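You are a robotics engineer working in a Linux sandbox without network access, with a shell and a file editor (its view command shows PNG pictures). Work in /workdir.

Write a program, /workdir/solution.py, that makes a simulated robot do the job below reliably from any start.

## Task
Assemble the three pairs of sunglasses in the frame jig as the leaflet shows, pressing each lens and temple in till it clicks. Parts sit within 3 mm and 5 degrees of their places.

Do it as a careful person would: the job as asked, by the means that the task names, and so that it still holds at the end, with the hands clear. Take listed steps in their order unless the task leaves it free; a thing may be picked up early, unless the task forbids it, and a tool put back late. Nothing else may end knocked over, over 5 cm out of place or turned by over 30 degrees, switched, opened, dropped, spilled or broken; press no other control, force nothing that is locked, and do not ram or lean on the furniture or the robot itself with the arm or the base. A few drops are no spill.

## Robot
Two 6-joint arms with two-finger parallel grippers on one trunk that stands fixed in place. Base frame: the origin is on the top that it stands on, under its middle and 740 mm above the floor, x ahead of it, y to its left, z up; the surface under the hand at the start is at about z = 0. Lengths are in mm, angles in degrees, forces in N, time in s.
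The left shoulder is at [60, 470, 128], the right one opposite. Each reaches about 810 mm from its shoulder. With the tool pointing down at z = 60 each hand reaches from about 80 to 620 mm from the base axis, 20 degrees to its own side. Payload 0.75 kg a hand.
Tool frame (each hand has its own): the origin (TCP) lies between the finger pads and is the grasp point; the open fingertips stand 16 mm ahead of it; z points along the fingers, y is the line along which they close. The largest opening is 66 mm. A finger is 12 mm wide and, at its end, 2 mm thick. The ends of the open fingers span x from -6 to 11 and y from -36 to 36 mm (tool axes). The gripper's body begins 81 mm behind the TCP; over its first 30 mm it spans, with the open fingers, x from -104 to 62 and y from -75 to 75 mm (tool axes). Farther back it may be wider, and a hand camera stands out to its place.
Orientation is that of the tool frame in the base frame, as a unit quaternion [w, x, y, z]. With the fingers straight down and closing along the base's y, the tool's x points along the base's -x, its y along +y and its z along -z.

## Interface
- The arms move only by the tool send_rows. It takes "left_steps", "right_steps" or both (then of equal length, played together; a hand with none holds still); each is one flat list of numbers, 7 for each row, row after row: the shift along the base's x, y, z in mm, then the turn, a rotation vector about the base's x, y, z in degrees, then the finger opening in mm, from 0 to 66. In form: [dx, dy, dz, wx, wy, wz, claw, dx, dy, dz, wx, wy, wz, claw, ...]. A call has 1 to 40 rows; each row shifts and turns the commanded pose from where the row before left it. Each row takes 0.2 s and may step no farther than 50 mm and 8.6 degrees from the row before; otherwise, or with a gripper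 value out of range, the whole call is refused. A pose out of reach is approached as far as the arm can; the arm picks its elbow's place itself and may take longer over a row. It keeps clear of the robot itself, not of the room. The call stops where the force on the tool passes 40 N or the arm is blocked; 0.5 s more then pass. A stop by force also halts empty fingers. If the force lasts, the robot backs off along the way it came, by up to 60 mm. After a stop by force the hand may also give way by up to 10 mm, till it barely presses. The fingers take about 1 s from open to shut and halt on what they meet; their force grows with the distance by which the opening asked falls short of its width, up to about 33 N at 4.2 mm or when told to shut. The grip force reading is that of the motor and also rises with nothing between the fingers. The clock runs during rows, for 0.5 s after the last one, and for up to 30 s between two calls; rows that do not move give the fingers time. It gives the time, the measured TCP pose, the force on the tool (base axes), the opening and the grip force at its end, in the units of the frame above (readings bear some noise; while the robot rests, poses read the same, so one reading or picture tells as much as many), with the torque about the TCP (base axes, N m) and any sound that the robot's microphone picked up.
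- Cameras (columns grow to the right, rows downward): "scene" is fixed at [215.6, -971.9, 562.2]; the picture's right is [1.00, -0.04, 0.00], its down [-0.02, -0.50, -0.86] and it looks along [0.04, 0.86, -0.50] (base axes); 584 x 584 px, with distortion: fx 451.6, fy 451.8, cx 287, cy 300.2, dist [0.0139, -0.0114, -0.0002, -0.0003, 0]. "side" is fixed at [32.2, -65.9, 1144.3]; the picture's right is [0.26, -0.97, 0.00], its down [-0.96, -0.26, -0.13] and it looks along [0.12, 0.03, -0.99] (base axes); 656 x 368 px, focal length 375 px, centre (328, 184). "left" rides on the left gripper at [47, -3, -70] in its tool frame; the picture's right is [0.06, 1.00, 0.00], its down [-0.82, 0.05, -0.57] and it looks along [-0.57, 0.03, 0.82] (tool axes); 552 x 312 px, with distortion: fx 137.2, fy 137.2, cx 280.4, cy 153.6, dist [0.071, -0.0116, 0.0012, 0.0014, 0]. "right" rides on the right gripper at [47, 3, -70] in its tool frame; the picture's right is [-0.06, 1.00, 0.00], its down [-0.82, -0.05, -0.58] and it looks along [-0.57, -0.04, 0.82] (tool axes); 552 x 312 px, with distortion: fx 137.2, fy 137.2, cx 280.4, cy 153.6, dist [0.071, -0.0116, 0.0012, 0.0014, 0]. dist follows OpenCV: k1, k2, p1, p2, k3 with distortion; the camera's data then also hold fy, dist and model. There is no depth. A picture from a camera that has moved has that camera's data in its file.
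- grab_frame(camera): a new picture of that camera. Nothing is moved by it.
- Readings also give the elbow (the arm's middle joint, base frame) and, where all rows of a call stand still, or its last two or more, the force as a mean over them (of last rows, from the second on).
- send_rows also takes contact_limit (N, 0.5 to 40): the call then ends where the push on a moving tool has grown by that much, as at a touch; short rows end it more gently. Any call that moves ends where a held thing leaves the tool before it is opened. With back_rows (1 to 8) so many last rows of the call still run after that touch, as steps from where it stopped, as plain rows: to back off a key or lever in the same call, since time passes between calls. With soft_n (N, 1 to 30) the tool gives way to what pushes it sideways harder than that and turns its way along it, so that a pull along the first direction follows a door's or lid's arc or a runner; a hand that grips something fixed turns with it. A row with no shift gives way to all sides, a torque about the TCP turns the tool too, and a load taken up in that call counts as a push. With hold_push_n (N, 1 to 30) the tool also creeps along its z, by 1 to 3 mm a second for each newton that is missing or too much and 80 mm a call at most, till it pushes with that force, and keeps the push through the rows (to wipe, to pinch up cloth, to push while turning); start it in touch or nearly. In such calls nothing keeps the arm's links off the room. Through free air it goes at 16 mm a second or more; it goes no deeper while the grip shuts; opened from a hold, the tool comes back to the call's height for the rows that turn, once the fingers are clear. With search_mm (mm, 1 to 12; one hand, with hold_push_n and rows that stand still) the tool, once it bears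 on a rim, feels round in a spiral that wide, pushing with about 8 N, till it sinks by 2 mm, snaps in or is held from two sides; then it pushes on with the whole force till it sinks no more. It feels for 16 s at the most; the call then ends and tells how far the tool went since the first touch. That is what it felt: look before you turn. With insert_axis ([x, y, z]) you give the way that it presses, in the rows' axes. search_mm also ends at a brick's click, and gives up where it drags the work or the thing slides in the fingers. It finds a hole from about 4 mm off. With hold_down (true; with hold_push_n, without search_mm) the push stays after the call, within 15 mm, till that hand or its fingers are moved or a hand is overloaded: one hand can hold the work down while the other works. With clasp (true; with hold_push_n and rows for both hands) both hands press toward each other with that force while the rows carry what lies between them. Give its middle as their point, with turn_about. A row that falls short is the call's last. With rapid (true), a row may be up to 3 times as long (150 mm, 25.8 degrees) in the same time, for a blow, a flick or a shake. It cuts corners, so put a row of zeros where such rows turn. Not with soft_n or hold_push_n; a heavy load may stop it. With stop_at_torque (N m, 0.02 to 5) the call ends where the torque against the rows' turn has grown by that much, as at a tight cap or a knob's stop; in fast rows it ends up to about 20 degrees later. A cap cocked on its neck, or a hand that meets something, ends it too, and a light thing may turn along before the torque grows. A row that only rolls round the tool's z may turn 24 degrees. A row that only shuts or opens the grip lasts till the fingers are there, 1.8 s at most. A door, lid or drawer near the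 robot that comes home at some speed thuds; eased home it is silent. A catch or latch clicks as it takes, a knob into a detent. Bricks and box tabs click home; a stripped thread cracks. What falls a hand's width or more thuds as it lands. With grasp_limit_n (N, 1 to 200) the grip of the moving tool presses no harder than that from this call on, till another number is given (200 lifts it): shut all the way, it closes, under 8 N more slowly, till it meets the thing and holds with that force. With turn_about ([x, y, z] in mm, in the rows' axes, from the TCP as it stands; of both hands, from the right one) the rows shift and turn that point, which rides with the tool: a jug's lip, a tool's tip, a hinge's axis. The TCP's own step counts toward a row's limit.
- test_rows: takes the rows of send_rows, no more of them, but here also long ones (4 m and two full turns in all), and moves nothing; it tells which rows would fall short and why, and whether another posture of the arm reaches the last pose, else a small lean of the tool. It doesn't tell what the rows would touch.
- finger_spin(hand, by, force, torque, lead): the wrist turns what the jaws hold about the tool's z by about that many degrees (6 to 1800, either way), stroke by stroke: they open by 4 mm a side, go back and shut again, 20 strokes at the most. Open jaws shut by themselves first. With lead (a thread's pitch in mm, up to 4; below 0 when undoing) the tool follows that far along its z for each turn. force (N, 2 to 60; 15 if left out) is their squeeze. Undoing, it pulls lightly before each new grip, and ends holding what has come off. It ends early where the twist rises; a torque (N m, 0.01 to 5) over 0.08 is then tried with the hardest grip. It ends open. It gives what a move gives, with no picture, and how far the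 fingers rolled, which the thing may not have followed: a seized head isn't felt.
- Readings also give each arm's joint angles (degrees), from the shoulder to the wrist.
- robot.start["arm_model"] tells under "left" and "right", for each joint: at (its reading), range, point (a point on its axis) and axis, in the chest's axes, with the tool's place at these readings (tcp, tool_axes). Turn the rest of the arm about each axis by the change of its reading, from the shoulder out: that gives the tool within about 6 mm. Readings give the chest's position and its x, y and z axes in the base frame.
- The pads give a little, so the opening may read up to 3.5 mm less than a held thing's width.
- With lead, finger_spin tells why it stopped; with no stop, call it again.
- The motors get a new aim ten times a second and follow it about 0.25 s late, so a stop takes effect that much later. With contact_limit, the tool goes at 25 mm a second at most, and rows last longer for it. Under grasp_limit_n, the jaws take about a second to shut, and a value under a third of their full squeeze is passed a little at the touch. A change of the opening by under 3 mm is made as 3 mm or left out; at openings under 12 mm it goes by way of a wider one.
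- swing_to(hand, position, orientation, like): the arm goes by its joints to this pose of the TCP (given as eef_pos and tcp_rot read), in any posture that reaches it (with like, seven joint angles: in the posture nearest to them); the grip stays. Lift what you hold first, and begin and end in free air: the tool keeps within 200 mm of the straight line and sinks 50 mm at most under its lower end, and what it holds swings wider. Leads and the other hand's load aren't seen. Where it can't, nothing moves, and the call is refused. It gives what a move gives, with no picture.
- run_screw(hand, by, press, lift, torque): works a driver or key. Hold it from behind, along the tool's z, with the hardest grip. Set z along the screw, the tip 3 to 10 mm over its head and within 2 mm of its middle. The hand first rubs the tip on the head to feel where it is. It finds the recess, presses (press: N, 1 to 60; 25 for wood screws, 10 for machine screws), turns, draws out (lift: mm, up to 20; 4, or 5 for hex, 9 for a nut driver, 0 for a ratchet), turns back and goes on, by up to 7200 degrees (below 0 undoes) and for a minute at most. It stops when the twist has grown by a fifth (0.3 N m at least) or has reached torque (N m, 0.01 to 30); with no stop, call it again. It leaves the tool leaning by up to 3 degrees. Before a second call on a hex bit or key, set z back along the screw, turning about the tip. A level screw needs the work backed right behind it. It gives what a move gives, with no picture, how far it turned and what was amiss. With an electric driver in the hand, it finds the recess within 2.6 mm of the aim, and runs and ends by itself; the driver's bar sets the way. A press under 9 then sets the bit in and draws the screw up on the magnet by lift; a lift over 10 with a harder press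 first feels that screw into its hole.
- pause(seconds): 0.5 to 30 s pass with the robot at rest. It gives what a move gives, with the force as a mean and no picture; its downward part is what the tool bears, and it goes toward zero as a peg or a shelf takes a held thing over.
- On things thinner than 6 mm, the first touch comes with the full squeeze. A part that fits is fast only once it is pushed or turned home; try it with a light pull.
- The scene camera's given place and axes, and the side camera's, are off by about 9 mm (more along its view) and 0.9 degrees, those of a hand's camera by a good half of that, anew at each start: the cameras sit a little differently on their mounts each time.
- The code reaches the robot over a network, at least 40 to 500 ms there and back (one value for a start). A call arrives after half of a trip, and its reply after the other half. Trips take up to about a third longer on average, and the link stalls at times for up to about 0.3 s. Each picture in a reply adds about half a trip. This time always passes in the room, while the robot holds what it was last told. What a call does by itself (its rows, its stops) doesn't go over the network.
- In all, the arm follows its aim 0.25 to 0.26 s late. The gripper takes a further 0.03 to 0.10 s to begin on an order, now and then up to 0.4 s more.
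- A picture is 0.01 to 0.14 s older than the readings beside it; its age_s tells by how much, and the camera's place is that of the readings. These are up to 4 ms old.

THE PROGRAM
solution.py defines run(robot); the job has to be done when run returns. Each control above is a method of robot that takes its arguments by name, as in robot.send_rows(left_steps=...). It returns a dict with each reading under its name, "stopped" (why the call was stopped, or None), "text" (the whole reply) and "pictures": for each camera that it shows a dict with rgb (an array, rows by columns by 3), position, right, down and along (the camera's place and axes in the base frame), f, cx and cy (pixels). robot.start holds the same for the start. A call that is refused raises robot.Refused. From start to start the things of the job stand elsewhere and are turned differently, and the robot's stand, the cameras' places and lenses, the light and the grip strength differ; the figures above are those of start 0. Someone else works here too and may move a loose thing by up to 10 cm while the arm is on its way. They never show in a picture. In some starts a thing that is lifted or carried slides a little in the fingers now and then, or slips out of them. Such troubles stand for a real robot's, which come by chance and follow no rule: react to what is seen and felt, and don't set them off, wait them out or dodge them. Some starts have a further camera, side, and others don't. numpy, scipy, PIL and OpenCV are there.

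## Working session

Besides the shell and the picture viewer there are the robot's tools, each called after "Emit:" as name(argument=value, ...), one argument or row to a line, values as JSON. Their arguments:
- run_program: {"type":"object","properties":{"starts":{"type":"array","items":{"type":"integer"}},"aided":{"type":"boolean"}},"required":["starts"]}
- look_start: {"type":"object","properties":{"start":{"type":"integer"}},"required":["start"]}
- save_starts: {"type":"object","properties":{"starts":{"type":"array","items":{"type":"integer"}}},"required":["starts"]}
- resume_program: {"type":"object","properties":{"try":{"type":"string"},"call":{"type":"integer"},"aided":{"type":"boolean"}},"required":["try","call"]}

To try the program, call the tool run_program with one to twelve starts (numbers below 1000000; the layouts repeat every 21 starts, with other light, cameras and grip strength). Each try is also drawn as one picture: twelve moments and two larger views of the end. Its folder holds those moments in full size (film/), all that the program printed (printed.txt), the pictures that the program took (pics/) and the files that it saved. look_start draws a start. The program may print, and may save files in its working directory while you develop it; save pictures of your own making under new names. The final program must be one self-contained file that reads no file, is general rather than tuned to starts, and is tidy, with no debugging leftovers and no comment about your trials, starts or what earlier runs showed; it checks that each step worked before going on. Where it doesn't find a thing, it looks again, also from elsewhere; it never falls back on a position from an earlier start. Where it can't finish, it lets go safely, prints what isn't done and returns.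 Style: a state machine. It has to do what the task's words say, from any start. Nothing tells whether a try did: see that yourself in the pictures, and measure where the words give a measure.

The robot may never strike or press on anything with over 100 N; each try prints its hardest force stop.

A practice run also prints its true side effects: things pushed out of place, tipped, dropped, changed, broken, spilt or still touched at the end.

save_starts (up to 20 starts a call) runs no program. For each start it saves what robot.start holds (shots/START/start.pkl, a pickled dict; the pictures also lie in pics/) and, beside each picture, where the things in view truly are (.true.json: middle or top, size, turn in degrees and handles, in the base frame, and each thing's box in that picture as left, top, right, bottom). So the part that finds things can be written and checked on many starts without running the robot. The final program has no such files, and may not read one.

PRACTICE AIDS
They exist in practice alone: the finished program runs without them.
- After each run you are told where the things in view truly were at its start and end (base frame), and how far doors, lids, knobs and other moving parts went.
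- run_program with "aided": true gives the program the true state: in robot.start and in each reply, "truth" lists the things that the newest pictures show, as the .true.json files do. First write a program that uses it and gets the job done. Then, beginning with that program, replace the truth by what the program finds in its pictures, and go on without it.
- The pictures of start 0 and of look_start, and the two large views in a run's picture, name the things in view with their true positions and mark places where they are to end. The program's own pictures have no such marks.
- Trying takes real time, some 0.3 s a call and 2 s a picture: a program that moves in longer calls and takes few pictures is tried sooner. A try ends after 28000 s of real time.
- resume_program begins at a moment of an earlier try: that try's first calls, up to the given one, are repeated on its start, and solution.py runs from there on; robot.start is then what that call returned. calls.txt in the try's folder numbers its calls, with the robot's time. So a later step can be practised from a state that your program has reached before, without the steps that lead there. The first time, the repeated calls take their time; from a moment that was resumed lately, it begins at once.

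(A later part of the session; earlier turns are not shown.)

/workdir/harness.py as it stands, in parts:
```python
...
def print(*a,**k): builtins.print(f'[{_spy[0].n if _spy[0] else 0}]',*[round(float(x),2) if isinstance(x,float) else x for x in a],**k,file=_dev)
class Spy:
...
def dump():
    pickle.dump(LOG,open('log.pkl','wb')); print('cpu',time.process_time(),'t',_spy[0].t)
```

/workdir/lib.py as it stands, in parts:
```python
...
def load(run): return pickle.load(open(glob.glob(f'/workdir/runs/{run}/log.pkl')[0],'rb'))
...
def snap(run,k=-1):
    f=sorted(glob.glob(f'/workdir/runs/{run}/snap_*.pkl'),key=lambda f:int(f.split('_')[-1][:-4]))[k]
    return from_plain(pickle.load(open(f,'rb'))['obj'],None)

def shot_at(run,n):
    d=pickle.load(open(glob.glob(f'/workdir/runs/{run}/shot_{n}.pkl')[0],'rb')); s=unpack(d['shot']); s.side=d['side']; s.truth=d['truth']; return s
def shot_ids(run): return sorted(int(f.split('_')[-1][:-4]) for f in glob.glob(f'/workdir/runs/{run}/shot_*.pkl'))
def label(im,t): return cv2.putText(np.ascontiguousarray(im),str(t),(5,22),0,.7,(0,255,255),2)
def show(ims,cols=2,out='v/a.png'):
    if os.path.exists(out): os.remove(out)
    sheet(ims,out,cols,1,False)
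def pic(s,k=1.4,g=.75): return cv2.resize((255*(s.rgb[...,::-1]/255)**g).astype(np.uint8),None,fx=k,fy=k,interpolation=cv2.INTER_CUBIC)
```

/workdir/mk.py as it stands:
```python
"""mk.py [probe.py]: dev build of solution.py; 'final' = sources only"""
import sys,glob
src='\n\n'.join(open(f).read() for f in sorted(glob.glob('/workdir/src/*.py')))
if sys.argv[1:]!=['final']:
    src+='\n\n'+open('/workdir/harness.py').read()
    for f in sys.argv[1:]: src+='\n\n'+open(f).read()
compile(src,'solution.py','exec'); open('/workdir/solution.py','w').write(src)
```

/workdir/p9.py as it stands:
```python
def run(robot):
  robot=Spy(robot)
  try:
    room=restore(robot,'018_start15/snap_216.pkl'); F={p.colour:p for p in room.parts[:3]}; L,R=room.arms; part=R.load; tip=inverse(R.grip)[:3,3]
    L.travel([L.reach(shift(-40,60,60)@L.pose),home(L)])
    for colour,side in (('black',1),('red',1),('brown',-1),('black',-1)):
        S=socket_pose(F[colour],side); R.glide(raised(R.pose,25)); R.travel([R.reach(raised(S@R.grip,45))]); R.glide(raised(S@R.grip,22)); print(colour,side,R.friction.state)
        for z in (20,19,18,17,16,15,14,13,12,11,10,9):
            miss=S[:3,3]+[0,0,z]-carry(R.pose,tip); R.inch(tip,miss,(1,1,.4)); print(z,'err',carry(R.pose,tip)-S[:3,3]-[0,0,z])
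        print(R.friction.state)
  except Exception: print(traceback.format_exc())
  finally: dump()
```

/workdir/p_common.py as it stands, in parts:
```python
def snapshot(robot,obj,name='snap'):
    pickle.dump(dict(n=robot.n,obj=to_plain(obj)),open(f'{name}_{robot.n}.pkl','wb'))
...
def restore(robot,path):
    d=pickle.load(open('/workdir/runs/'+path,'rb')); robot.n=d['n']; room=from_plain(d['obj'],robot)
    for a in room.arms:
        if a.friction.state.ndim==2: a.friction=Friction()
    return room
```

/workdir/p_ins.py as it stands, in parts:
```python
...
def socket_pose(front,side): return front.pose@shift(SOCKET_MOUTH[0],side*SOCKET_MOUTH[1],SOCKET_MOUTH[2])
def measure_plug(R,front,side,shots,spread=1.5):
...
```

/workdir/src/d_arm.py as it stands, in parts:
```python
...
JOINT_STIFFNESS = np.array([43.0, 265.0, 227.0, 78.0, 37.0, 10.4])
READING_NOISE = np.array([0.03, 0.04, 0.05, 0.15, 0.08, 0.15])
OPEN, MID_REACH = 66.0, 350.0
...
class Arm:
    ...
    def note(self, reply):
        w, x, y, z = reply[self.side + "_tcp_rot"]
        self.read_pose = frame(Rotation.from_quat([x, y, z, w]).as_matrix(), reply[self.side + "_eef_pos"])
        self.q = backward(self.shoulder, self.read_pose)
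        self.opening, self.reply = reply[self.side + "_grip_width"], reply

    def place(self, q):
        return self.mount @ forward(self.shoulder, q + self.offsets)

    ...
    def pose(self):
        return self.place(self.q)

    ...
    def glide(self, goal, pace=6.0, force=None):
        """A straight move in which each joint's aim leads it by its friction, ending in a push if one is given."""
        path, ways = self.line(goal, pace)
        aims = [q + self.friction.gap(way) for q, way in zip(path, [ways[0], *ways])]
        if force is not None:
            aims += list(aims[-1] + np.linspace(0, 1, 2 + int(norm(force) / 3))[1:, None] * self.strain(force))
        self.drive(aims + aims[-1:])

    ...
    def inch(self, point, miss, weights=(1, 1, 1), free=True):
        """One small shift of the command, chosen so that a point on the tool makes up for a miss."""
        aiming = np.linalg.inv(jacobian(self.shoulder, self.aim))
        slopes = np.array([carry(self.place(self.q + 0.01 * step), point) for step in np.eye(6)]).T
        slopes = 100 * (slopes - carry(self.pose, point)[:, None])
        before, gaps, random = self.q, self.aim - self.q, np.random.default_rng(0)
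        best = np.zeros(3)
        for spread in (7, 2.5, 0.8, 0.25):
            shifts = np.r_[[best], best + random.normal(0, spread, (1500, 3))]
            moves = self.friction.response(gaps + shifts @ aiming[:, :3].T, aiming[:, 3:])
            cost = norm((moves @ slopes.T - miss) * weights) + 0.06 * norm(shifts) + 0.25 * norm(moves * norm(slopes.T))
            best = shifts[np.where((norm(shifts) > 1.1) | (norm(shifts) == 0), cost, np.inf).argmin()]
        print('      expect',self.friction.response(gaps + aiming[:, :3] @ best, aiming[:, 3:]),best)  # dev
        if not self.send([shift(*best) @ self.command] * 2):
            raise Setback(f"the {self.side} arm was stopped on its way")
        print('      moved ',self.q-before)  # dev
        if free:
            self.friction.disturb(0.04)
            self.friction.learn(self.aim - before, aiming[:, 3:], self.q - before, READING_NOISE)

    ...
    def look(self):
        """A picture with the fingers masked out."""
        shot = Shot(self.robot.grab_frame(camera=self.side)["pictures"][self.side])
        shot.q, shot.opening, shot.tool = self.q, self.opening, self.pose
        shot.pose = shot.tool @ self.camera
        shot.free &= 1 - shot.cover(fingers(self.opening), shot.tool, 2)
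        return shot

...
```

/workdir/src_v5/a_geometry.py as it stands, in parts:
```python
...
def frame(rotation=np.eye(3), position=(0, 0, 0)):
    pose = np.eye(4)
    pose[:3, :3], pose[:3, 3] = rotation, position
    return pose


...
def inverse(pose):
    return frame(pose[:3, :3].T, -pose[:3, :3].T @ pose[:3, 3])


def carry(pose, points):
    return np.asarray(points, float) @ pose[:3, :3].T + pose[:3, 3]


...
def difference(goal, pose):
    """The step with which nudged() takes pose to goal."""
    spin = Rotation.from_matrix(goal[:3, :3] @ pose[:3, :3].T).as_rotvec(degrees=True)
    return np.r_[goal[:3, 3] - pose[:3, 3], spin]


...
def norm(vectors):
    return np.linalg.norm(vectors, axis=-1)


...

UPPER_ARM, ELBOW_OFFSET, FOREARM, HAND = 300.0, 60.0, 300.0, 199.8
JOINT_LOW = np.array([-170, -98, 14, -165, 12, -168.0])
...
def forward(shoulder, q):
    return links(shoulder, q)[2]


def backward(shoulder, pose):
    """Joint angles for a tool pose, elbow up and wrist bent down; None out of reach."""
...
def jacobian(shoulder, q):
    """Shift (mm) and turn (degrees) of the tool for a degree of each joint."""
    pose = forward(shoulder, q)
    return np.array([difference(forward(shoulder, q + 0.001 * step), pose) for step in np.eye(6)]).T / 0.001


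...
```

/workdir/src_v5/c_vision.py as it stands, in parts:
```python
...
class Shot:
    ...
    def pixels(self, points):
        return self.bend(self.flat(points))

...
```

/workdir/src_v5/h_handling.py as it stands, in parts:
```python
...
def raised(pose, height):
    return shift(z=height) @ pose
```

```bash
cd /workdir && cat runs/023_start15/dev.txt | cut -c1-200 | head -170
```

```text
[220] black 1 [ 0.   -1.33 -0.51  0.03 -0.01  0.01  0.18  0.91  0.48  0.19  0.2   0.21  0.    0.    0.  ]
[220]       expect [ 0.03  0.15  0.06 -0.15  0.25  0.23] [-0.81 -0.12  0.73]
[221]       moved  [ 0.19  0.02  0.04 -0.27 -0.04  0.32]
[221] 20 err [-1.5   0.54  3.53]
[221]       expect [-0.27  0.35  0.05  0.17  0.46 -0.5 ] [ 3.6  -1.75 -2.87]
[222]       moved  [-0.19  0.17  0.02  0.21  0.24 -0.51]
[222] 19 err [-0.43 -0.06  3.13]
[222]       expect [-0.01  0.25  0.04  0.37  0.04 -0.37] [-0.49  0.63 -1.28]
[223]       moved  [-0.05  0.16  0.07  0.43  0.05 -0.51]
[223] 18 err [-0.09 -0.28  2.6 ]
[223]       expect [-0.    0.21  0.04  0.35  0.03 -0.33] [-0.02  0.24 -1.38]
[224]       moved  [-0.03  0.37  0.01  0.5   0.04 -0.52]
[224] 17 err [ 0.15 -0.4   0.33]
[224]       expect [ 0.02  0.08  0.04  0.34  0.   -0.28] [-0.78  0.53 -1.24]
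[225]       moved  [-0.    0.08 -0.02  0.12  0.01 -0.13]
[225] 16 err [ 0.26 -0.3   0.83]
[225]       expect [ 0.04  0.17  0.03  0.44 -0.   -0.36] [-0.21  0.58 -1.02]
[226]       moved  [-0.01  0.14  0.08  0.44  0.02 -0.5 ]
[226] 15 err [ 0.29 -0.42  0.4 ]
[226]       expect [ 0.03  0.03  0.03  0.03 -0.01 -0.01] [0. 0. 0.]
[227]       moved  [ 0.    0.01  0.05  0.13  0.   -0.14]
[227] 14 err [ 0.2  -0.53  1.09]
[227]       expect [ 0.03  0.03  0.02  0.   -0.01  0.02] [0. 0. 0.]
[228]       moved  [ 0.04  0.01 -0.03 -0.3  -0.09  0.3 ]
[228] 13 err [-0.02 -0.64  1.66]
[228]       expect [ 0.02  0.14  0.02  0.41  0.01 -0.34] [ 0.18  0.14 -1.11]
[229]       moved  [ 0.01  0.09  0.06  0.34  0.05 -0.25]
[229] 12 err [-0.29 -0.62  1.85]
[229]       expect [ 0.02  0.13  0.02  0.37  0.01 -0.44] [ 0.24 -0.17 -1.08]
[230]       moved  [-0.01  0.02 -0.01  0.28  0.02 -0.37]
[230] 11 err [ 0.02 -0.34  3.07]
[230]       expect [ 0.02  0.27  0.01  0.35  0.01 -0.36] [ 0.21  0.52 -1.35]
[231]       moved  [ 0.    0.13 -0.03  0.22  0.01 -0.24]
[231] 10 err [ 0.13 -0.15  3.15]
[231]       expect [ 0.02  0.41 -0.01  0.47  0.01 -0.48] [ 0.31  0.91 -1.9 ]
[232]       moved  [-0.02  0.42 -0.06  0.25  0.08 -0.25]
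[232] 9 err [ 0.1  -0.2   0.58]
[232] [-0.05 -1.04 -0.43  0.06  0.04  0.02  0.21  0.97  0.46  0.14  0.22  0.16 -0.14 -0.18 -0.13]
[235] red 1 [-0.04 -1.01 -0.57  0.07  0.01  0.03  0.21  0.97  0.51  0.14  0.21  0.16  0.    0.    0.  ]
[235]       expect [-0.1   0.04  0.05  0.64  0.   -0.69] [ 2.56 -2.86 -1.17]
[236]       moved  [-0.16  0.11  0.17  0.28 -0.12 -0.54]
[236] 20 err [ 0.25 -1.82 -2.19]
[236]       expect [ 0.08  0.03  0.05  0.16 -0.09 -0.01] [-2.49  2.43 -0.53]
[237]       moved  [ 0.06  0.02  0.05 -0.03 -0.09  0.19]
[237] 19 err [-0.26 -1.68 -1.92]
[237]       expect [ 0.03  0.03  0.04  0.11 -0.03 -0.04] [0. 0. 0.]
[238]       moved  [-0.03  0.09 -0.1  -0.05  0.22  0.03]
[238] 18 err [-0.59 -1.78 -1.41]
[238]       expect [ 0.03  0.03  0.06  0.1  -0.08 -0.03] [0. 0. 0.]
[239]       moved  [ 0.02  0.    0.08  0.08 -0.05 -0.1 ]
[239] 17 err [-0.77 -1.78 -0.82]
[239]       expect [ 0.01  0.03  0.04  0.12 -0.01 -0.12] [ 0.63 -0.67 -0.69]
[240]       moved  [ 0.03  0.09  0.13  0.12 -0.12 -0.02]
[240] 16 err [-1.16 -1.85 -1.56]
[240]       expect [ 0.01  0.03  0.03  0.02  0.02 -0.07] [0. 0. 0.]
[241]       moved  [ 0.01  0.05 -0.15 -0.37  0.08  0.27]
[241] 15 err [-1.18 -1.97 -0.89]
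[241]       expect [ 0.03  0.03  0.02  0.48 -0.15 -0.43] [-1.19  1.07 -1.5 ]
[242]       moved  [-0.02  0.07 -0.07  0.18  0.12 -0.18]
[242] 14 err [-1.31 -1.68  0.14]
[242]       expect [ 0.02  0.12  0.02  0.33 -0.16 -0.33] [ 0.63 -0.27 -0.92]
[243]       moved  [ 0.02  0.12 -0.01  0.12 -0.06 -0.15]
[243] 13 err [-1.29 -1.49  0.03]
[243]       expect [ 0.02  0.03  0.02  0.18 -0.07 -0.15] [0. 0. 0.]
[244]       moved  [ 0.04 -0.06  0.24  0.28 -0.26 -0.2 ]
[244] 12 err [-1.33 -1.46  0.62]
[244]       expect [ 0.02  0.06  0.   -0.    0.01 -0.01] [0. 0. 0.]
[245]       moved  [ 0.01  0.08  0.01  0.09 -0.04 -0.12]
[245] 11 err [-1.31 -1.37  0.81]
[245]       expect [ 0.01  0.03  0.02  0.04  0.01 -0.15] [ 0.08 -0.48 -1.14]
[246]       moved  [-0.02  0.14 -0.21 -0.16  0.2   0.05]
[246] 10 err [-1.36 -1.3   1.31]
[246]       expect [ 0.04  0.09  0.02  0.31 -0.21 -0.28] [-0.92  1.1  -1.25]
[247]       moved  [ 0.03  0.17  0.18  0.3  -0.21 -0.35]
[247] 9 err [-1.53 -1.36 -0.34]
[247] [-0.   -1.17 -0.46  0.13 -0.01  0.03  0.21  0.89  0.18  0.09  0.08  0.1  -0.22  0.06  0.18]
[250] brown -1 [ 0.   -1.33 -0.24  0.16 -0.02  0.03  0.21  0.95  0.2   0.1   0.09  0.1   0.    0.    0.  ]
[250]       expect [0.03 0.33 0.01 0.07 0.02 0.02] [-0.38  0.89  1.91]
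[251]       moved  [ 0.17  0.03  0.1   0.09 -0.11 -0.02]
[251] 20 err [-1.52  1.11  4.6 ]
[251]       expect [-0.29  0.75  0.02  0.52  0.28 -1.02] [ 3.06 -2.46 -5.25]
[252]       moved  [-0.45  0.66 -0.01  0.09  0.36 -0.73]
[252] 19 err [ 0.34 -1.27  0.5 ]
[252]       expect [ 0.15  0.25  0.01  0.56 -0.13 -0.21] [-0.93  2.02 -1.19]
[253]       moved  [-0.01  0.39 -0.05  0.44  0.11 -0.23]
[253] 18 err [ 0.33 -0.69 -0.59]
[253]       expect [ 0.09  0.03  0.01  0.09 -0.1  -0.01] [0. 0. 0.]
[254]       moved  [ 0.01  0.    0.02  0.03 -0.01 -0.03]
[254] 17 err [ 0.23 -0.69  0.3 ]
[254]       expect [ 0.11  0.18  0.01  0.28 -0.11 -0.23] [ 0.11  0.52 -1.44]
[255]       moved  [ 0.07  0.17  0.03  0.04 -0.18 -0.05]
[255] 16 err [ 0.11 -0.76 -0.57]
[255]       expect [ 0.03  0.03  0.    0.19 -0.01 -0.12] [0. 0. 0.]
[256]       moved  [ 0.01  0.02 -0.01  0.02 -0.01 -0.01]
[256] 15 err [ 0.11 -0.66  0.32]
[256]       expect [ 0.06  0.22 -0.    0.35 -0.02 -0.33] [ 0.2   0.54 -1.37]
[257]       moved  [ 0.06  0.07 -0.03  0.25  0.01 -0.18]
[257] 14 err [0.04 0.15 1.45]
[257]       expect [-0.    0.29 -0.02  0.05  0.   -0.24] [ 1.41 -0.41 -0.98]
[258]       moved  [-0.05  0.32 -0.07  0.07  0.17 -0.42]
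[258] 13 err [0.06 0.12 0.42]
[258]       expect [-0.    0.02  0.01  0.01 -0.02  0.01] [-0.56 -0.77  0.56]
[259]       moved  [ 0.02 -0.    0.08  0.2  -0.11 -0.16]
[259] 12 err [0.22 0.12 1.21]
[259]       expect [-0.01  0.02 -0.   -0.06  0.    0.13] [0. 0. 0.]
[260]       moved  [-0.01  0.    0.02  0.02  0.01 -0.03]
[260] 11 err [0.22 0.02 2.11]
[260]       expect [-0.    0.02 -0.   -0.05  0.    0.11] [0. 0. 0.]
[261]       moved  [-0.01  0.03 -0.07 -0.19  0.04  0.21]
[261] 10 err [ 0.14 -0.02  3.  ]
[261]       expect [-0.    0.02  0.    0.   -0.    0.  ] [0. 0. 0.]
[262]       moved  [ 0.    0.01  0.    0.02 -0.   -0.02]
[262] 9 err [ 0.14 -0.02  3.9 ]
[262] [ 0.01 -0.98 -0.45  0.2   0.01  0.02  0.18  1.01  0.18  0.1   0.11  0.12 -0.09  0.07  0.05]
[265] black -1 [ 0.02 -0.74 -0.41  0.2  -0.02  0.    0.18  0.92  0.19  0.1   0.11  0.12  0.    0.    0.  ]
[265]       expect [-0.41  0.55 -0.01 -0.53  0.93 -0.33] [ 3.61 -0.2  -0.33]
[266]       moved  [-0.27  0.39  0.04 -0.16  0.58 -0.67]
[266] 20 err [0.68 0.26 0.87]
[266]       expect [ 0.01  0.01  0.05 -0.15 -0.02  0.23] [-1.86 -0.1   2.01]
[267]       moved  [-0.02  0.01 -0.08 -0.62 -0.01  0.72]
[267] 19 err [ 0.11 -0.19  1.34]
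[267]       expect [ 0.01  0.01  0.02  0.07 -0.02 -0.08] [0. 0. 0.]
[268]       moved  [ 0.03 -0.    0.03  0.06 -0.01 -0.05]
[268] 18 err [-0.09 -0.19  2.23]
[268]       expect [ 0.01  0.01  0.02  0.02 -0.01 -0.02] [0. 0. 0.]
[269]       moved  [ 0.07 -0.03  0.13  0.44 -0.1  -0.28]
[269] 17 err [-0.14 -0.17  3.12]
[269]       expect [ 0.    0.01  0.01 -0.18  0.    0.07] [0. 0. 0.]
[270]       moved  [ 0.   -0.01  0.04  0.04  0.   -0.05]
[270] 16 err [-0.24 -0.28  4.01]
[270]       expect [ 0.    0.01  0.01 -0.17  0.    0.08] [0. 0. 0.]
[271]       moved  [ 0.01  0.01  0.02  0.04 -0.   -0.04]
[271] 15 err [-0.34 -0.28  4.91]
[271]       expect [-0.    0.01  0.01 -0.18  0.    0.1 ] [0. 0. 0.]
[272]       moved  [ 0.    0.01  0.    0.03  0.   -0.03]
[272] 14 err [-0.34 -0.28  5.81]
[272]       expect [-0.    0.01  0.01 -0.17  0.    0.11] [0. 0. 0.]
[273]       moved  [ 0.01 -0.01  0.01  0.02 -0.01 -0.01]
[273] 13 err [-0.44 -0.28  6.8 ]
[273]       expect [-0.    0.01  0.   -0.16  0.    0.1 ] [0. 0. 0.]
[274]       moved  [-0.01  0.01 -0.09 -0.37  0.02  0.3 ]
[274] 12 err [-0.61 -0.34  7.7 ]
[274]       expect [-0.    0.01  0.01  0.02  0.   -0.02] [0. 0. 0.]
[275]       moved  [-0.04  0.02  0.03  0.03  0.03 -0.07]
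[275] 11 err [-0.5  -0.54  8.49]
[275]       expect [ 0.    0.01  0.01  0.01 -0.   -0.01] [0. 0. 0.]
[276]       moved  [ 0.01 -0.01  0.01  0.02 -0.01 -0.01]
[276] 10 err [-0.6  -0.54  9.49]
[276]       expect [ 0.    0.01  0.01  0.01 -0.   -0.  ] [0. 0. 0.]
[277]       moved  [ 0.    0.01  0.    0.03  0.   -0.03]
[277] 9 err [-0.6  -0.55 10.39]
[277] [ 0.01 -0.64 -0.43  0.18  0.02  0.    0.18  0.9   0.19  0.11  0.11  0.1  -0.05 -0.11 -0.23]
[277] cpu 0.82 t 437.0
```

View /workdir/v/layouts.png

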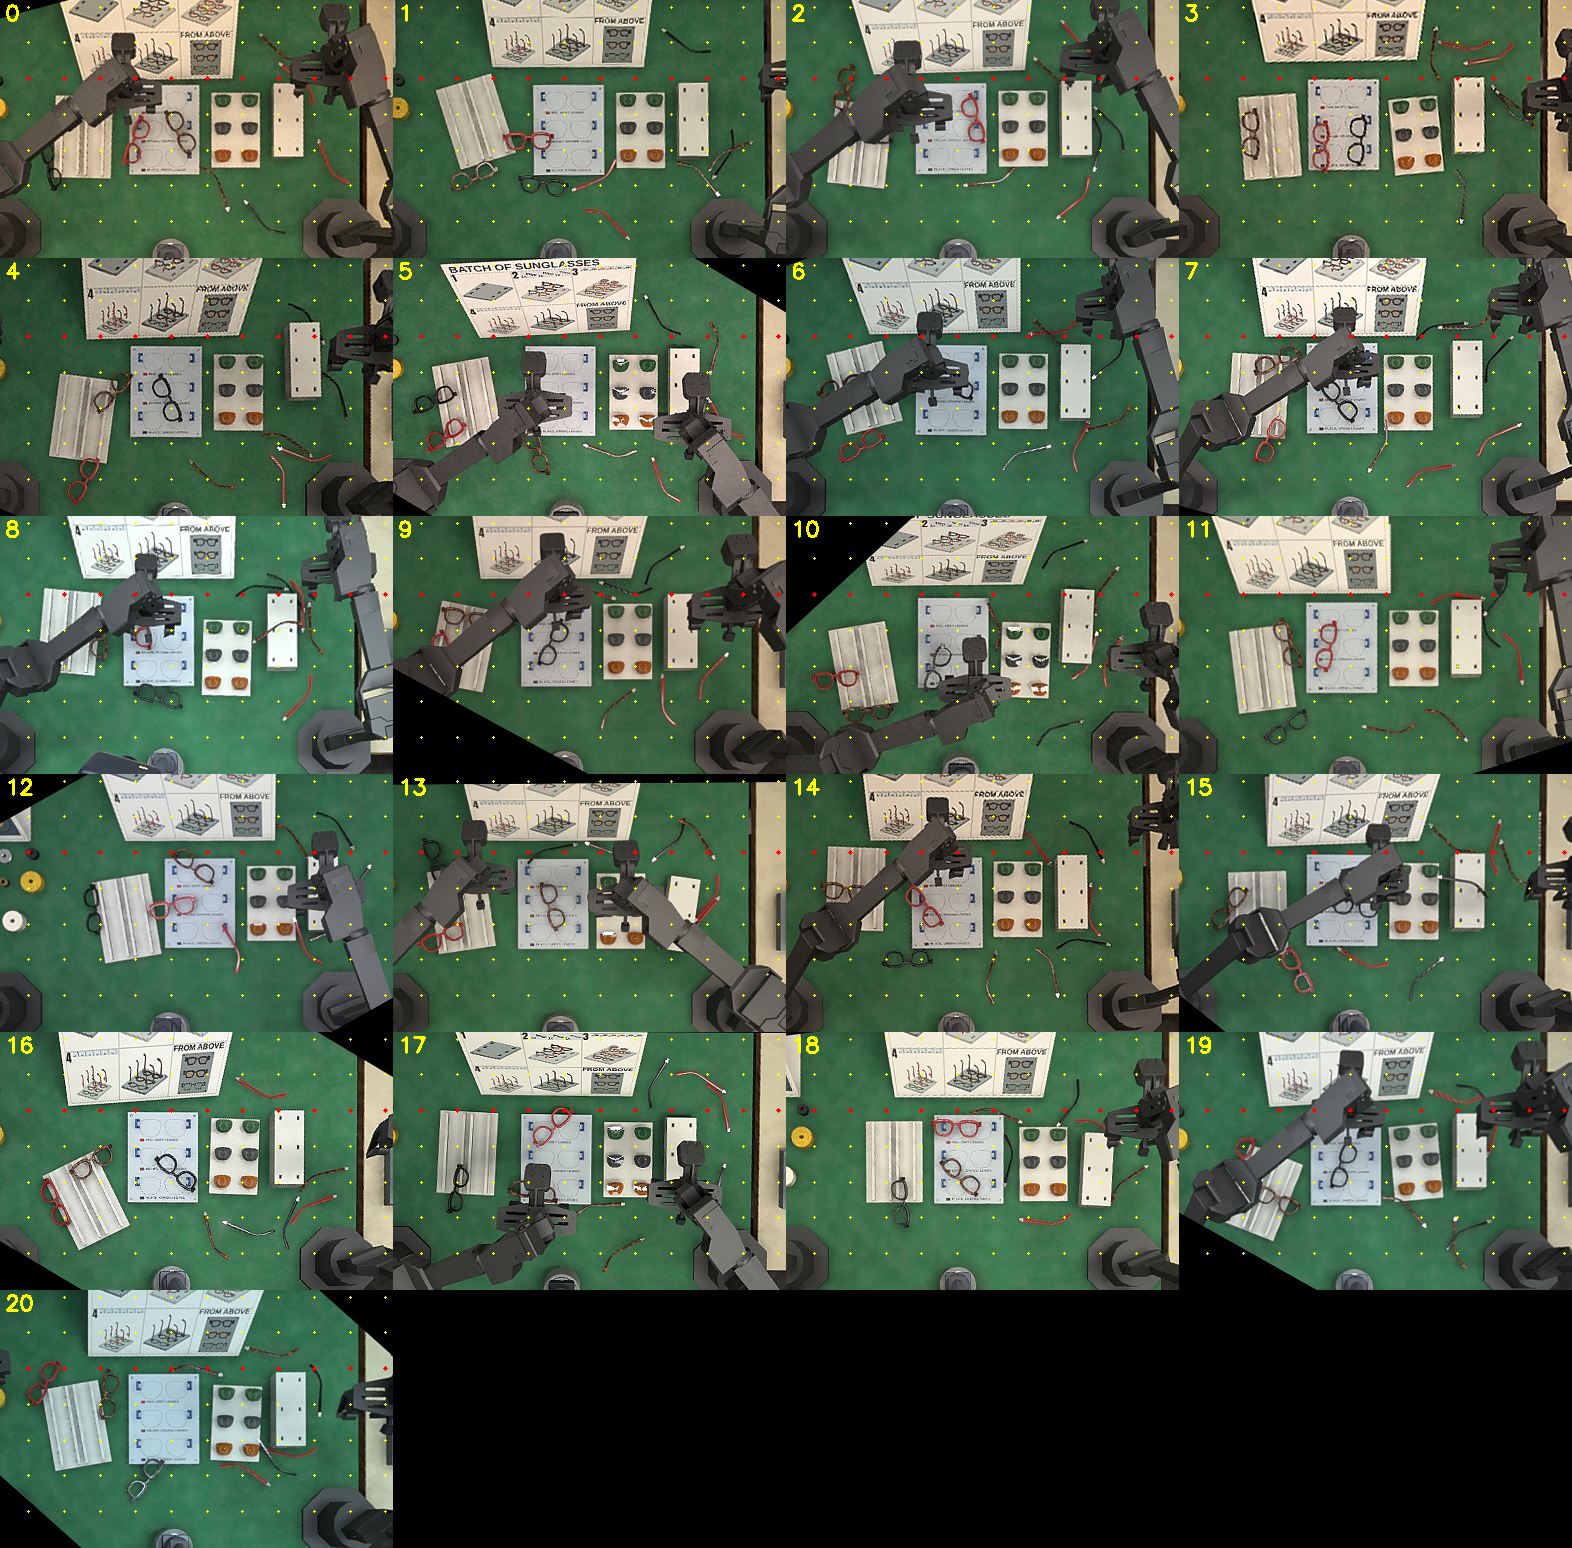

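```bash
cd /workdir && cat > t25.py <<'E'
from lib import *
room=snap('014_start15')
for run in ('014_start15','014_start20','023_start15'):
  log=load(run)
  for arm in room.arms:
    Q=[];J=[]
    for e in log:
        r=e['r']
        if arm.side+'_tcp_rot' not in r: continue
        w,x,y,z=r[arm.side+'_tcp_rot']; P=frame(Rotation.from_quat([x,y,z,w]).as_matrix(),r[arm.side+'_eef_pos'])
        Q.append(backward(arm.shoulder,P)); J.append(np.delete(r[arm.side+'_joint angles'],2))
    Q=np.array(Q);J=np.array(J)
    if Q.std(0).min()<.5: continue
    print(run,arm.side,len(Q),arm.shoulder)
    for k in range(6):
        a,b=np.polyfit(J[:,k],Q[:,k],1); s=np.sign(a); d=Q[:,k]-s*J[:,k]; print(k,round(a,4),round(d.mean(),3),round(d.std(),3))
d=pickle.load(open('shots/0/start.pkl','rb')); print(d['arm_model'])
E
python t25.py
```

```text
014_start15 left 112 [ 60.  470.1 127.9]
0 -1.0003 -0.011 0.04
1 1.0004 -0.087 0.053
2 1.0004 0.061 0.07
3 -1.0005 0.015 0.076
4 0.9991 0.021 0.084
5 -1.0001 -0.08 0.077
014_start15 right 112 [  60.  -469.9  127.9]
0 0.9997 -0.002 0.04
1 0.9982 -0.073 0.055
2 0.9982 0.071 0.06
3 1.0023 -0.03 0.058
4 1.0029 0.027 0.061
5 1.001 0.07 0.081
014_start20 left 87 [ 60.  470.1 127.9]
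0 -0.9998 -0.013 0.039
1 1.0009 -0.086 0.052
2 1.0008 0.065 0.075
3 -1.0002 0.007 0.058
4 1.0008 0.009 0.087
5 -1.0 -0.041 0.061
014_start20 right 87 [  60.  -469.9  127.9]
0 0.9993 0.021 0.039
1 0.9986 -0.09 0.048
2 0.9981 0.098 0.065
3 1.0004 -0.027 0.058
4 1.0005 -0.019 0.063
5 1.0 0.017 0.056
023_start15 right 61 [  60.  -469.9  127.9]
0 1.0004 -0.01 0.038
1 0.9986 -0.129 0.045
2 0.9992 0.147 0.071
3 1.0002 0.092 0.166
4 0.9975 -0.011 0.076
5 0.9992 -0.057 0.157
{'left': {'at': [53.76, 26.75, 0.0, 54.74, 0.04, 99.3, 53.65], 'range': [[-175.0, 175.0], [-104.0, 70.0], [0.0, 0.0], [2.0, 178.0], [-175.0, 175.0], [-105.0, 126.0], [-175.0, 175.0]], 'point': [[60.0, 470.0, -48.0], [60.0, 470.0, 0.0], [60.0, 470.0, 0.0], [171.3, 318.2, 241.1], [288.2, 158.7, 270.7], [346.7, 78.9, 285.6], [345.8, 80.1, 180.8]], 'axis': [[0.0, 0.0, -1.0], [0.8065, 0.5912, 0.0], [0.0, 0.0, 0.0], [0.8065, 0.5912, 0.0], [-0.5847, 0.7976, -0.1481], [0.8066, 0.5911, -0.0006], [0.0086, -0.0107, 0.9999]], 'slides': [False, False, False, False, False, False, False], 'tcp': [345.0, 81.1, 85.8], 'tool_axes': [[-1.0, 0.0011, 0.0078], [0.0012, 0.9999, 0.0107], [-0.0078, 0.0107, -0.9999]]}, 'right': {'at': [26.81, -3.88, 0.0, 82.47, 0.11, 101.93, 26.7], 'range': [[-175.0, 175.0], [-104.0, 70.0], [0.0, 0.0], [2.0, 178.0], [-175.0, 175.0], [-105.0, 126.0], [-175.0, 175.0]], 'point': [[60.0, -470.0, -48.0], [60.0, -470.0, 0.0], [60.0, -470.0, 0.0], [94.9, -452.3, 303.4], [269.9, -363.9, 342.9], [357.4, -319.7, 362.7], [356.5, -320.0, 257.9]], 'axis': [[0.0, 0.0, 1.0], [-0.451, 0.8925, 0.0], [0.0, 0.0, 0.0], [-0.451, 0.8925, 0.0], [0.8749, 0.4421, 0.1977], [-0.4513, 0.8924, 0.0018], [-0.009, -0.0025, -1.0]], 'slides': [False, False, False, False, False, False, False], 'tcp': [355.7, -320.2, 162.9], 'tool_axes':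 [[-1.0, -0.0014, 0.0082], [-0.0014, 1.0, -0.0025], [-0.0082, -0.0025, -1.0]]}}
```

```bash
cd /workdir && cat > t25.py <<'E'
from lib import *
import lib
room=snap('014_start15')
D=[]
for run in ('014_start15','014_start20','014_start6','023_start15'):
  log=load(run)
  for arm in room.arms:
    for e in log:
        r=e['r']
        if arm.side+'_tcp_rot' not in r: continue
        w,x,y,z=r[arm.side+'_tcp_rot']; P=frame(Rotation.from_quat([x,y,z,w]).as_matrix(),r[arm.side+'_eef_pos'])
        J=np.delete(r[arm.side+'_joint angles'],2)*np.where([1,0,0,1,0,1],-arm.sign,1)
        if not D or np.abs(J-D[-1][2]).max()>1: D.append((arm.sign,P,J))
print(len(D))
def res(x):
    lib.UPPER_ARM,lib.ELBOW_OFFSET,lib.FOREARM,lib.HAND=x[:4]
    return np.array([difference(P,forward(np.array([x[4],s*x[5],x[6]]),J))*[1,1,1,6,6,6] for s,P,J in D]).ravel()
x0=np.array([300,60,300,199.8,60,470,127.85]); print(res(x0).reshape(-1,6).std(0),res(x0).reshape(-1,6).mean(0))
x=least_squares(res,x0).x; print(x,res(x).reshape(-1,6).std(0),res(x).reshape(-1,6).mean(0))
E
python t25.py
```

```text
202
[0.26 0.35 0.34 0.44 0.4  0.43] [-0.26  0.09  0.43  0.12 -0.04  0.06]
[300.01  59.59 299.99 199.86  59.97 470.02 128.19] [0.24 0.24 0.31 0.44 0.4  0.43] [ 0.    0.01  0.    0.12 -0.04  0.06]
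```

```bash
cd /workdir && python - <<'E'
import re
p='src/a_geometry.py'; s=open(p).read()
s=s.replace("300.0, 60.0, 300.0, 199.8","300.0, 59.6, 300.0, 199.85"); open(p,'w').write(s)
p='src/d_arm.py'; s=open(p).read()
s=s.replace("""        self.q = backward(self.shoulder, self.read_pose)
""","""        q = backward(self.shoulder, self.read_pose)
        angles = np.delete(reply[self.side + "_joint angles"], 2) * np.where([1, 0, 0, 1, 0, 1], -self.sign, 1)
        slopes = jacobian(self.shoulder, q)
        self.q = q + np.linalg.solve(slopes.T @ slopes + 0.7 * np.eye(6), 0.7 * np.clip(angles - q, -0.5, 0.5))
""")
s=s.replace("READING_NOISE = np.array([0.03, 0.04, 0.05, 0.15, 0.08, 0.15])","STEP_NOISE = np.array([0.04, 0.06, 0.06, 0.15, 0.07, 0.15])").replace("READING_NOISE","STEP_NOISE")
s=s.replace("""        for spread in (7, 2.5, 0.8, 0.25):
            shifts = np.r_[[best], best + random.normal(0, spread, (1500, 3))]""","""        for spread in (10, 4, 1.5, 0.5, 0.15):
            shifts = np.r_[[best], best + random.normal(0, spread, (2000, 3))]""")
s=s.replace("""            cost = norm((moves @ slopes.T - miss) * weights) + 0.06 * norm(shifts) + 0.25 * norm(moves * norm(slopes.T))
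""","""            cost = norm(np.c_[(moves @ slopes.T - miss) * weights, 0.03 * shifts, 0.1 * moves * norm(slopes.T)])
""")
open(p,'w').write(s)
E
python mk.py p_common.py p_exp.py p_ins.py p9.py; tail -3 runs/023_start15/calls.txt; head -5 runs/023_start15/calls.txt
```

```text
275 434.9 s send_rows
276 435.9 s send_rows
277 437.0 s send_rows
1 0.9 s swing_to
2 1.7 s swing_to
3 3.0 s send_rows
4 3.4 s grab_frame
5 6.5 s send_rows
```

Emit:
resume_program(
  try="018_start15",
  call=216,
)

```text
start 15: the program ran to its end; ended at 438 s after 61 calls; force stops 0; side effects: sun black left temple is still touched; picture: runs/024_start15/film.png
truly, at the start (base frame, mm): black sunglass front middle [334.0, -17.0, 18.0], turned -97.0 degrees; brown sunglass front middle [332.0, 335.0, 19.0], turned 139.0 degrees; red sunglass front middle [157.0, 144.0, 10.0], turned -150.0 degrees; green left-hand lens middle [430.0, -143.0, 25.0], turned -90.0 degrees; green right-hand lens middle [430.0, -217.0, 25.0], turned -90.0 degrees; orange left-hand lens middle [278.0, -143.0, 25.0], turned -90.0 degrees; orange right-hand lens middle [278.0, -217.0, 25.0], turned -90.0 degrees; grey left-hand lens middle [354.0, -143.0, 25.0], turned -90.0 degrees; grey right-hand lens middle [354.0, -217.0, 25.0], turned -90.0 degrees; black left-hand plug-in temple middle [140.0, -217.0, 4.0], turned -158.0 degrees; black right-hand plug-in temple middle [383.0, -302.0, 38.0], turned 9.0 degrees; brown left-hand plug-in temple middle [531.0, -286.0, 4.0], turned -61.0 degrees; brown right-hand plug-in temple middle [462.0, -460.0, 3.0], turned 100.0 degrees; red left-hand plug-in temple middle [203.0, -41.0, 4.0], turned -48.0 degrees; red right-hand plug-in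 temple middle [507.0, -415.0, 3.0], turned 66.0 degrees; lens rest middle [355.0, -180.0, 12.0], turned -90.0 degrees
truly, at the end (base frame, mm): black sunglass front middle [275.0, 21.0, 18.0], turned -90.0 degrees; brown sunglass front middle [355.0, 19.0, 18.0], turned -90.0 degrees; red sunglass front middle [436.0, 19.0, 18.0], turned -90.0 degrees; green left-hand lens middle [430.0, -143.0, 25.0], turned -90.0 degrees; green right-hand lens middle [430.0, -217.0, 25.0], turned -90.0 degrees; orange left-hand lens middle [278.0, -143.0, 25.0], turned -90.0 degrees; orange right-hand lens middle [278.0, -217.0, 25.0], turned -90.0 degrees; grey left-hand lens middle [354.0, -143.0, 25.0], turned -90.0 degrees; grey right-hand lens middle [354.0, -217.0, 25.0], turned -90.0 degrees; black left-hand plug-in temple middle [273.0, -49.0, 104.0], turned -93.0 degrees; black right-hand plug-in temple middle [383.0, -302.0, 38.0], turned 9.0 degrees; brown left-hand plug-in temple middle [531.0, -286.0, 4.0], turned -61.0 degrees; brown right-hand plug-in temple middle [462.0, -460.0, 3.0], turned 100.0 degrees; red left-hand plug-in temple middle [203.0, -41.0, 4.0], turned -48.0 degrees; red right-hand plug-in temple middle [507.0, -415.0, 3.0], turned 66.0 degrees; lens rest middle [355.0, -180.0, 12.0], turned -90.0 degrees
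```

```bash
cd /workdir && grep -v -e expect -e moved runs/024_start15/dev.txt | cut -c1-160
```

```text
[220] black 1 [ 0.   -1.36 -0.5   0.01  0.03  0.01  0.18  0.92  0.48  0.2   0.19  0.2   0.    0.    0.  ]
[221] 20 err [ 0.12 -0.02  2.68]
[222] 19 err [0.14 0.17 1.74]
[223] 18 err [ 0.09 -0.29 -0.95]
[224] 17 err [0.3  0.02 0.37]
[225] 16 err [0.14 0.07 0.25]
[226] 15 err [ 0.02 -0.03 -0.1 ]
[227] 14 err [0.31 0.03 0.49]
[228] 13 err [ 0.13 -0.15  0.67]
[229] 12 err [0.57 0.73 0.98]
[230] 11 err [ 0.29 -0.04  1.15]
[231] 10 err [-0.49 -0.45  1.22]
[232] 9 err [-0.12  0.05  2.22]
[232] [ 0.   -1.04 -0.38  0.04  0.06  0.02  0.19  1.03  0.48  0.19  0.2   0.2  -0.13 -0.15  0.01]
[235] red 1 [ 0.01 -1.04 -0.5   0.08  0.01  0.02  0.19  1.03  0.5   0.18  0.19  0.2   0.    0.    0.  ]
[236] 20 err [-1.08 -1.5  -3.06]
[237] 19 err [-0.42 -0.37 -1.32]
[238] 18 err [0.62 0.09 0.59]
[239] 17 err [-0.34 -0.63 -1.18]
[240] 16 err [-0.18 -0.52 -1.73]
[241] 15 err [ 0.07  0.42 -0.16]
[242] 14 err [ 0.09 -0.22 -0.69]
[243] 13 err [ 0.48 -0.13  0.  ]
[244] 12 err [ 0.15 -0.13  0.79]
[245] 11 err [0.25 0.08 0.59]
[246] 10 err [-0.07  0.05  0.46]
[247] 9 err [-0.08 -0.11 -0.97]
[247] [ 0.06 -1.21 -0.71  0.16 -0.03  0.04  0.18  1.01  0.41  0.18  0.19  0.17 -0.05 -0.07  0.22]
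[250] brown -1 [ 0.07 -1.24 -0.48  0.19 -0.04  0.04  0.18  1.02  0.43  0.18  0.2   0.16  0.    0.    0.  ]
[251] 20 err [-0.25 -0.63  2.35]
[252] 19 err [-0.8  -0.17 -0.01]
[253] 18 err [ 0.64 -0.13  0.85]
[254] 17 err [ 0.48 -0.14  0.85]
[255] 16 err [ 0.03  0.1  -1.33]
[256] 15 err [ 0.13  0.19 -0.33]
[257] 14 err [-0.3  -0.43  0.15]
[258] 13 err [0.01 0.06 0.35]
[259] 12 err [0.29 0.3  1.36]
[260] 11 err [0.36 0.22 0.12]
[261] 10 err [0.55 0.34 1.21]
[262] 9 err [-0.21 -0.14  0.96]
[262] [ 0.08 -0.98 -0.58  0.2   0.01  0.04  0.18  1.07  0.41  0.17  0.2   0.15 -0.13 -0.01  0.05]
[265] black -1 [ 0.09 -0.75 -0.54  0.22 -0.02  0.02  0.18  0.98  0.41  0.17  0.21  0.16  0.    0.    0.  ]
[266] 20 err [-1.09 -0.2  -0.13]
[267] 19 err [ 0.13 -0.06  0.08]
[268] 18 err [ 0.29  0.18 -0.37]
[269] 17 err [0.27 0.27 0.54]
[270] 16 err [0.63 0.26 1.45]
[271] 15 err [ 0.29 -0.21 -2.  ]
[272] 14 err [ 0.57  0.5  -0.15]
[273] 13 err [0.1  0.19 0.43]
[274] 12 err [0.63 0.31 1.55]
[275] 11 err [0.8  0.09 2.43]
[276] 10 err [0.41 0.28 0.86]
[277] 9 err [ 0.75  0.38 -0.4 ]
[277] [ 0.1  -0.93 -0.4   0.21 -0.04  0.02  0.2   0.96  0.44  0.16  0.22  0.13 -0.08  0.07  0.17]
[277] cpu 0.93 t 437.6
```

```bash
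cd /workdir && sed -n '115,160p' runs/024_start15/dev.txt | cut -c1-160
```

```text
[265] black -1 [ 0.09 -0.75 -0.54  0.22 -0.02  0.02  0.18  0.98  0.41  0.17  0.21  0.16  0.    0.    0.  ]
[265]       expect [-0.19  0.22 -0.03 -0.51  0.1   0.33] [5.2  1.62 2.02]
[266]       moved  [-0.23  0.25 -0.13 -1.2   0.3   0.99]
[266] 20 err [-1.09 -0.2  -0.13]
[266]       expect [-0.11  0.21 -0.01  0.46  0.16 -0.75] [-0.42 -1.28 -2.66]
[267]       moved  [-0.12  0.23 -0.08  0.26  0.11 -0.44]
[267] 19 err [ 0.13 -0.06  0.08]
[267]       expect [ 0.01  0.16 -0.04  0.04 -0.   -0.01] [0.09 1.98 0.3 ]
[268]       moved  [ 0.02  0.24 -0.03  0.27 -0.03 -0.04]
[268] 18 err [ 0.29  0.18 -0.37]
[268]       expect [-0.01  0.02 -0.03 -0.25  0.01  0.24] [-0.02 -0.8   1.44]
[269]       moved  [ 0.01  0.03 -0.03 -0.04 -0.01  0.06]
[269] 17 err [0.27 0.27 0.54]
[269]       expect [ 0.01  0.01  0.16  0.25  0.01 -0.36] [-2.58 -1.92 -1.05]
[270]       moved  [-0.    0.01  0.15  0.58  0.02 -0.77]
[270] 16 err [0.63 0.26 1.45]
[270]       expect [-0.03  0.34 -0.04 -0.01  0.09 -0.03] [ 3.78  2.02 -2.97]
[271]       moved  [-0.02  0.58 -0.01  0.07  0.08 -0.37]
[271] 15 err [ 0.29 -0.21 -2.  ]
[271]       expect [ 0.01  0.02 -0.14 -0.3  -0.01  0.68] [-0.9   1.08  2.13]
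[272]       moved  [-0.01  0.01 -0.13  0.02  0.06  0.24]
[272] 14 err [ 0.57  0.5  -0.15]
[272]       expect [-0.01  0.01 -0.01 -0.42 -0.    0.42] [-0.25 -1.6   0.72]
[273]       moved  [ 0.02 -0.01 -0.02 -0.36 -0.04  0.31]
[273] 13 err [0.1  0.19 0.43]
[273]       expect [ 0.01  0.    0.16  0.34 -0.   -0.39] [-2.3  -1.33 -1.24]
[274]       moved  [-0.    0.01  0.14  0.65  0.01 -0.71]
[274] 12 err [0.63 0.31 1.55]
[274]       expect [ 0.06  0.01  0.27  0.49 -0.01 -0.52] [-1.15  0.04 -2.13]
[275]       moved  [-0.   -0.02  0.2   0.58  0.02 -0.65]
[275] 11 err [0.8  0.09 2.43]
[275]       expect [ 0.08  0.38 -0.04  0.15 -0.01 -0.14] [ 2.72  3.43 -2.71]
[276]       moved  [ 0.08  0.36  0.02  0.37 -0.02 -0.34]
[276] 10 err [0.41 0.28 0.86]
[276]       expect [-0.03  0.29 -0.04 -0.01  0.1  -0.17] [ 1.79 -1.21 -1.63]
[277]       moved  [-0.01  0.37 -0.05  0.24  0.04 -0.43]
[277] 9 err [ 0.75  0.38 -0.4 ]
[277] [ 0.1  -0.93 -0.4   0.21 -0.04  0.02  0.2   0.96  0.44  0.16  0.22  0.13 -0.08  0.07  0.17]
[277] cpu 0.93 t 437.6
```

```bash
cd /workdir && cat > p9.py <<'E'
def run(robot):
  robot=Spy(robot)
  try:
    room=restore(robot,'018_start15/snap_216.pkl'); F={p.colour:p for p in room.parts[:3]}; L,R=room.arms; part=R.load; front=F['black']
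    S=socket_pose(front,1); where=lambda:difference(R.pose@inverse(R.grip),S)
    R.glide(raised(R.pose,12)); print(where())
    for z in (10,8,7):
        tip=inverse(R.grip)[:3,3]; R.inch(tip,S[:3,3]+[0,0,z]-carry(R.pose,tip),(1,1,.4)); print(z,where())
    measure_plug(R,front,1,[R.look(),L.look()])
    for z in (6,5,4,3.5,3):
        tip=inverse(R.grip)[:3,3]; R.inch(tip,S[:3,3]+[0,0,z]-carry(R.pose,tip),(1,1,.4)); print(z,where())
    measure_plug(R,front,1,[R.look(),L.look()],.7); snapshot(robot,room)
    for z in (2.5,1.5,0,-1.5,-3):
        tip=inverse(R.grip)[:3,3]; R.inch(tip,S[:3,3]+[0,0,z]-carry(R.pose,tip),(1,1,.7),z>2); print(z,where(),R.reply['right_force'])
    R.look(); L.look(); snapshot(robot,room)
  except Exception: print(traceback.format_exc())
  finally: dump()
E
python mk.py p_common.py p_exp.py p_ins.py p9.py
```

```text
(no output)
```

Emit:
resume_program(
  try="018_start15",
  call=216,
)

```text
start 15: the program ran to its end; ended at 376 s after 20 calls; force stops 0; side effects: sun black left temple is still touched; picture: runs/025_start15/film.png
truly, at the start (base frame, mm): black sunglass front middle [334.0, -17.0, 18.0], turned -97.0 degrees; brown sunglass front middle [332.0, 335.0, 19.0], turned 139.0 degrees; red sunglass front middle [157.0, 144.0, 10.0], turned -150.0 degrees; green left-hand lens middle [430.0, -143.0, 25.0], turned -90.0 degrees; green right-hand lens middle [430.0, -217.0, 25.0], turned -90.0 degrees; orange left-hand lens middle [278.0, -143.0, 25.0], turned -90.0 degrees; orange right-hand lens middle [278.0, -217.0, 25.0], turned -90.0 degrees; grey left-hand lens middle [354.0, -143.0, 25.0], turned -90.0 degrees; grey right-hand lens middle [354.0, -217.0, 25.0], turned -90.0 degrees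; black left-hand plug-in temple middle [140.0, -217.0, 4.0], turned -158.0 degrees; black right-hand plug-in temple middle [383.0, -302.0, 38.0], turned 9.0 degrees; brown left-hand plug-in temple middle [531.0, -286.0, 4.0], turned -61.0 degrees; brown right-hand plug-in temple middle [462.0, -460.0, 3.0], turned 100.0 degrees; red left-hand plug-in temple middle [203.0, -41.0, 4.0], turned -48.0 degrees; red right-hand plug-in temple middle [507.0, -415.0, 3.0], turned 66.0 degrees; lens rest middle [355.0, -180.0, 12.0], turned -90.0 degrees
truly, at the end (base frame, mm): black sunglass front middle [275.0, 21.0, 18.0], turned -90.0 degrees; brown sunglass front middle [355.0, 19.0, 18.0], turned -90.0 degrees; red sunglass front middle [436.0, 19.0, 18.0], turned -90.0 degrees; green left-hand lens middle [430.0, -143.0, 25.0], turned -90.0 degrees; green right-hand lens middle [430.0, -217.0, 25.0], turned -90.0 degrees; orange left-hand lens middle [278.0, -143.0, 25.0], turned -90.0 degrees; orange right-hand lens middle [278.0, -217.0, 25.0], turned -90.0 degrees; grey left-hand lens middle [354.0, -143.0, 25.0], turned -90.0 degrees; grey right-hand lens middle [354.0, -217.0, 25.0], turned -90.0 degrees; black left-hand plug-in temple middle [271.0, 79.0, 97.0], turned -94.0 degrees; black right-hand plug-in temple middle [383.0, -302.0, 38.0], turned 9.0 degrees; brown left-hand plug-in temple middle [531.0, -286.0, 4.0], turned -61.0 degrees; brown right-hand plug-in temple middle [462.0, -460.0, 3.0], turned 100.0 degrees; red left-hand plug-in temple middle [203.0, -41.0, 4.0], turned -48.0 degrees; red right-hand plug-in temple middle [507.0, -415.0, 3.0], turned 66.0 degrees; front rest middle [319.0, 251.0, 9.0], turned -88.0 degrees
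```

```bash
cd /workdir && grep -v -e expect -e 'moved  ' runs/025_start15/dev.txt | cut -c1-200; cat > t26.py <<'E'
from lib import *
import sys
run=sys.argv[1]; ids=[int(a) for a in sys.argv[3:]] or shot_ids(run); ims=[]; x,y=eval(sys.argv[2])
for n in ids:
    s=shot_at(run,n); c=s.pixels(np.array([x,y,28.])); k=5
    im=pic(s,k); im=cv2.getRectSubPix(im,(400,400),tuple(float(v) for v in (c+.5)*k)); ims.append(label(im[::-1,::-1],f'{n} {s.side}'))
show(ims,4)
E
python t26.py 025_start15 '(-69,66)'
```

```text
[217] [ 1.55 -0.8  11.09  0.06  0.2  -0.04]
[218] 10 [ 1.2  -0.02  9.92  0.75 -0.49 -0.52]
[219] 8 [-0.3  -0.44  8.82  0.35 -0.16 -0.64]
[220] 7 [ 0.08 -0.03  9.85  0.48 -0.34 -0.65]
[222] plug [221, 222] [0.94, 0.94] 0.97 at [ 1.78 -0.25  7.32  0.53 -0.02 -1.54] moved [ 1.7  -0.21 -2.53  0.06  0.33 -0.89]
[223] 6 [-0.61  0.05  6.66  0.22  0.22 -1.44]
[224] 5 [-0.64  0.1   6.95  0.17  0.1  -1.36]
[225] 4 [ 0.21 -0.57  6.24  0.56 -0.25 -1.57]
[226] 3.5 [ 0.23  0.04  6.78  0.99 -0.46 -1.75]
[227] 3 [ 0.22  0.28  7.12  1.3  -0.86 -1.64]
[229] plug [228, 229] [0.95, 0.95] 0.97 at [ 0.05  0.22  7.06  1.3  -0.85 -1.84] moved [-0.17 -0.06 -0.06 -0.    0.01 -0.2 ]
[230] 2.5 [ 1.11  1.24  6.43  1.87 -0.98 -1.5 ] [-5.3, -6.5, 4.8]
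[231] 1.5 [ 2.31 -0.61  0.48  2.33 -1.51 -2.12] [2.7, 1.8, 4.4]
[232] 0 [ 2.1  -0.84 -0.03  2.3  -1.5  -2.12] [3.1, 1.7, 4.6]
[233] -1.5 [ 2.22 -0.54 -0.01  2.42 -1.61 -2.08] [0.4, -3.3, 7.3]
[234] -3 [ 2.23 -0.22  0.02  2.57 -1.58 -2.13] [1.4, -2.0, 6.4]
[236] cpu 0.72 t 375.4
```

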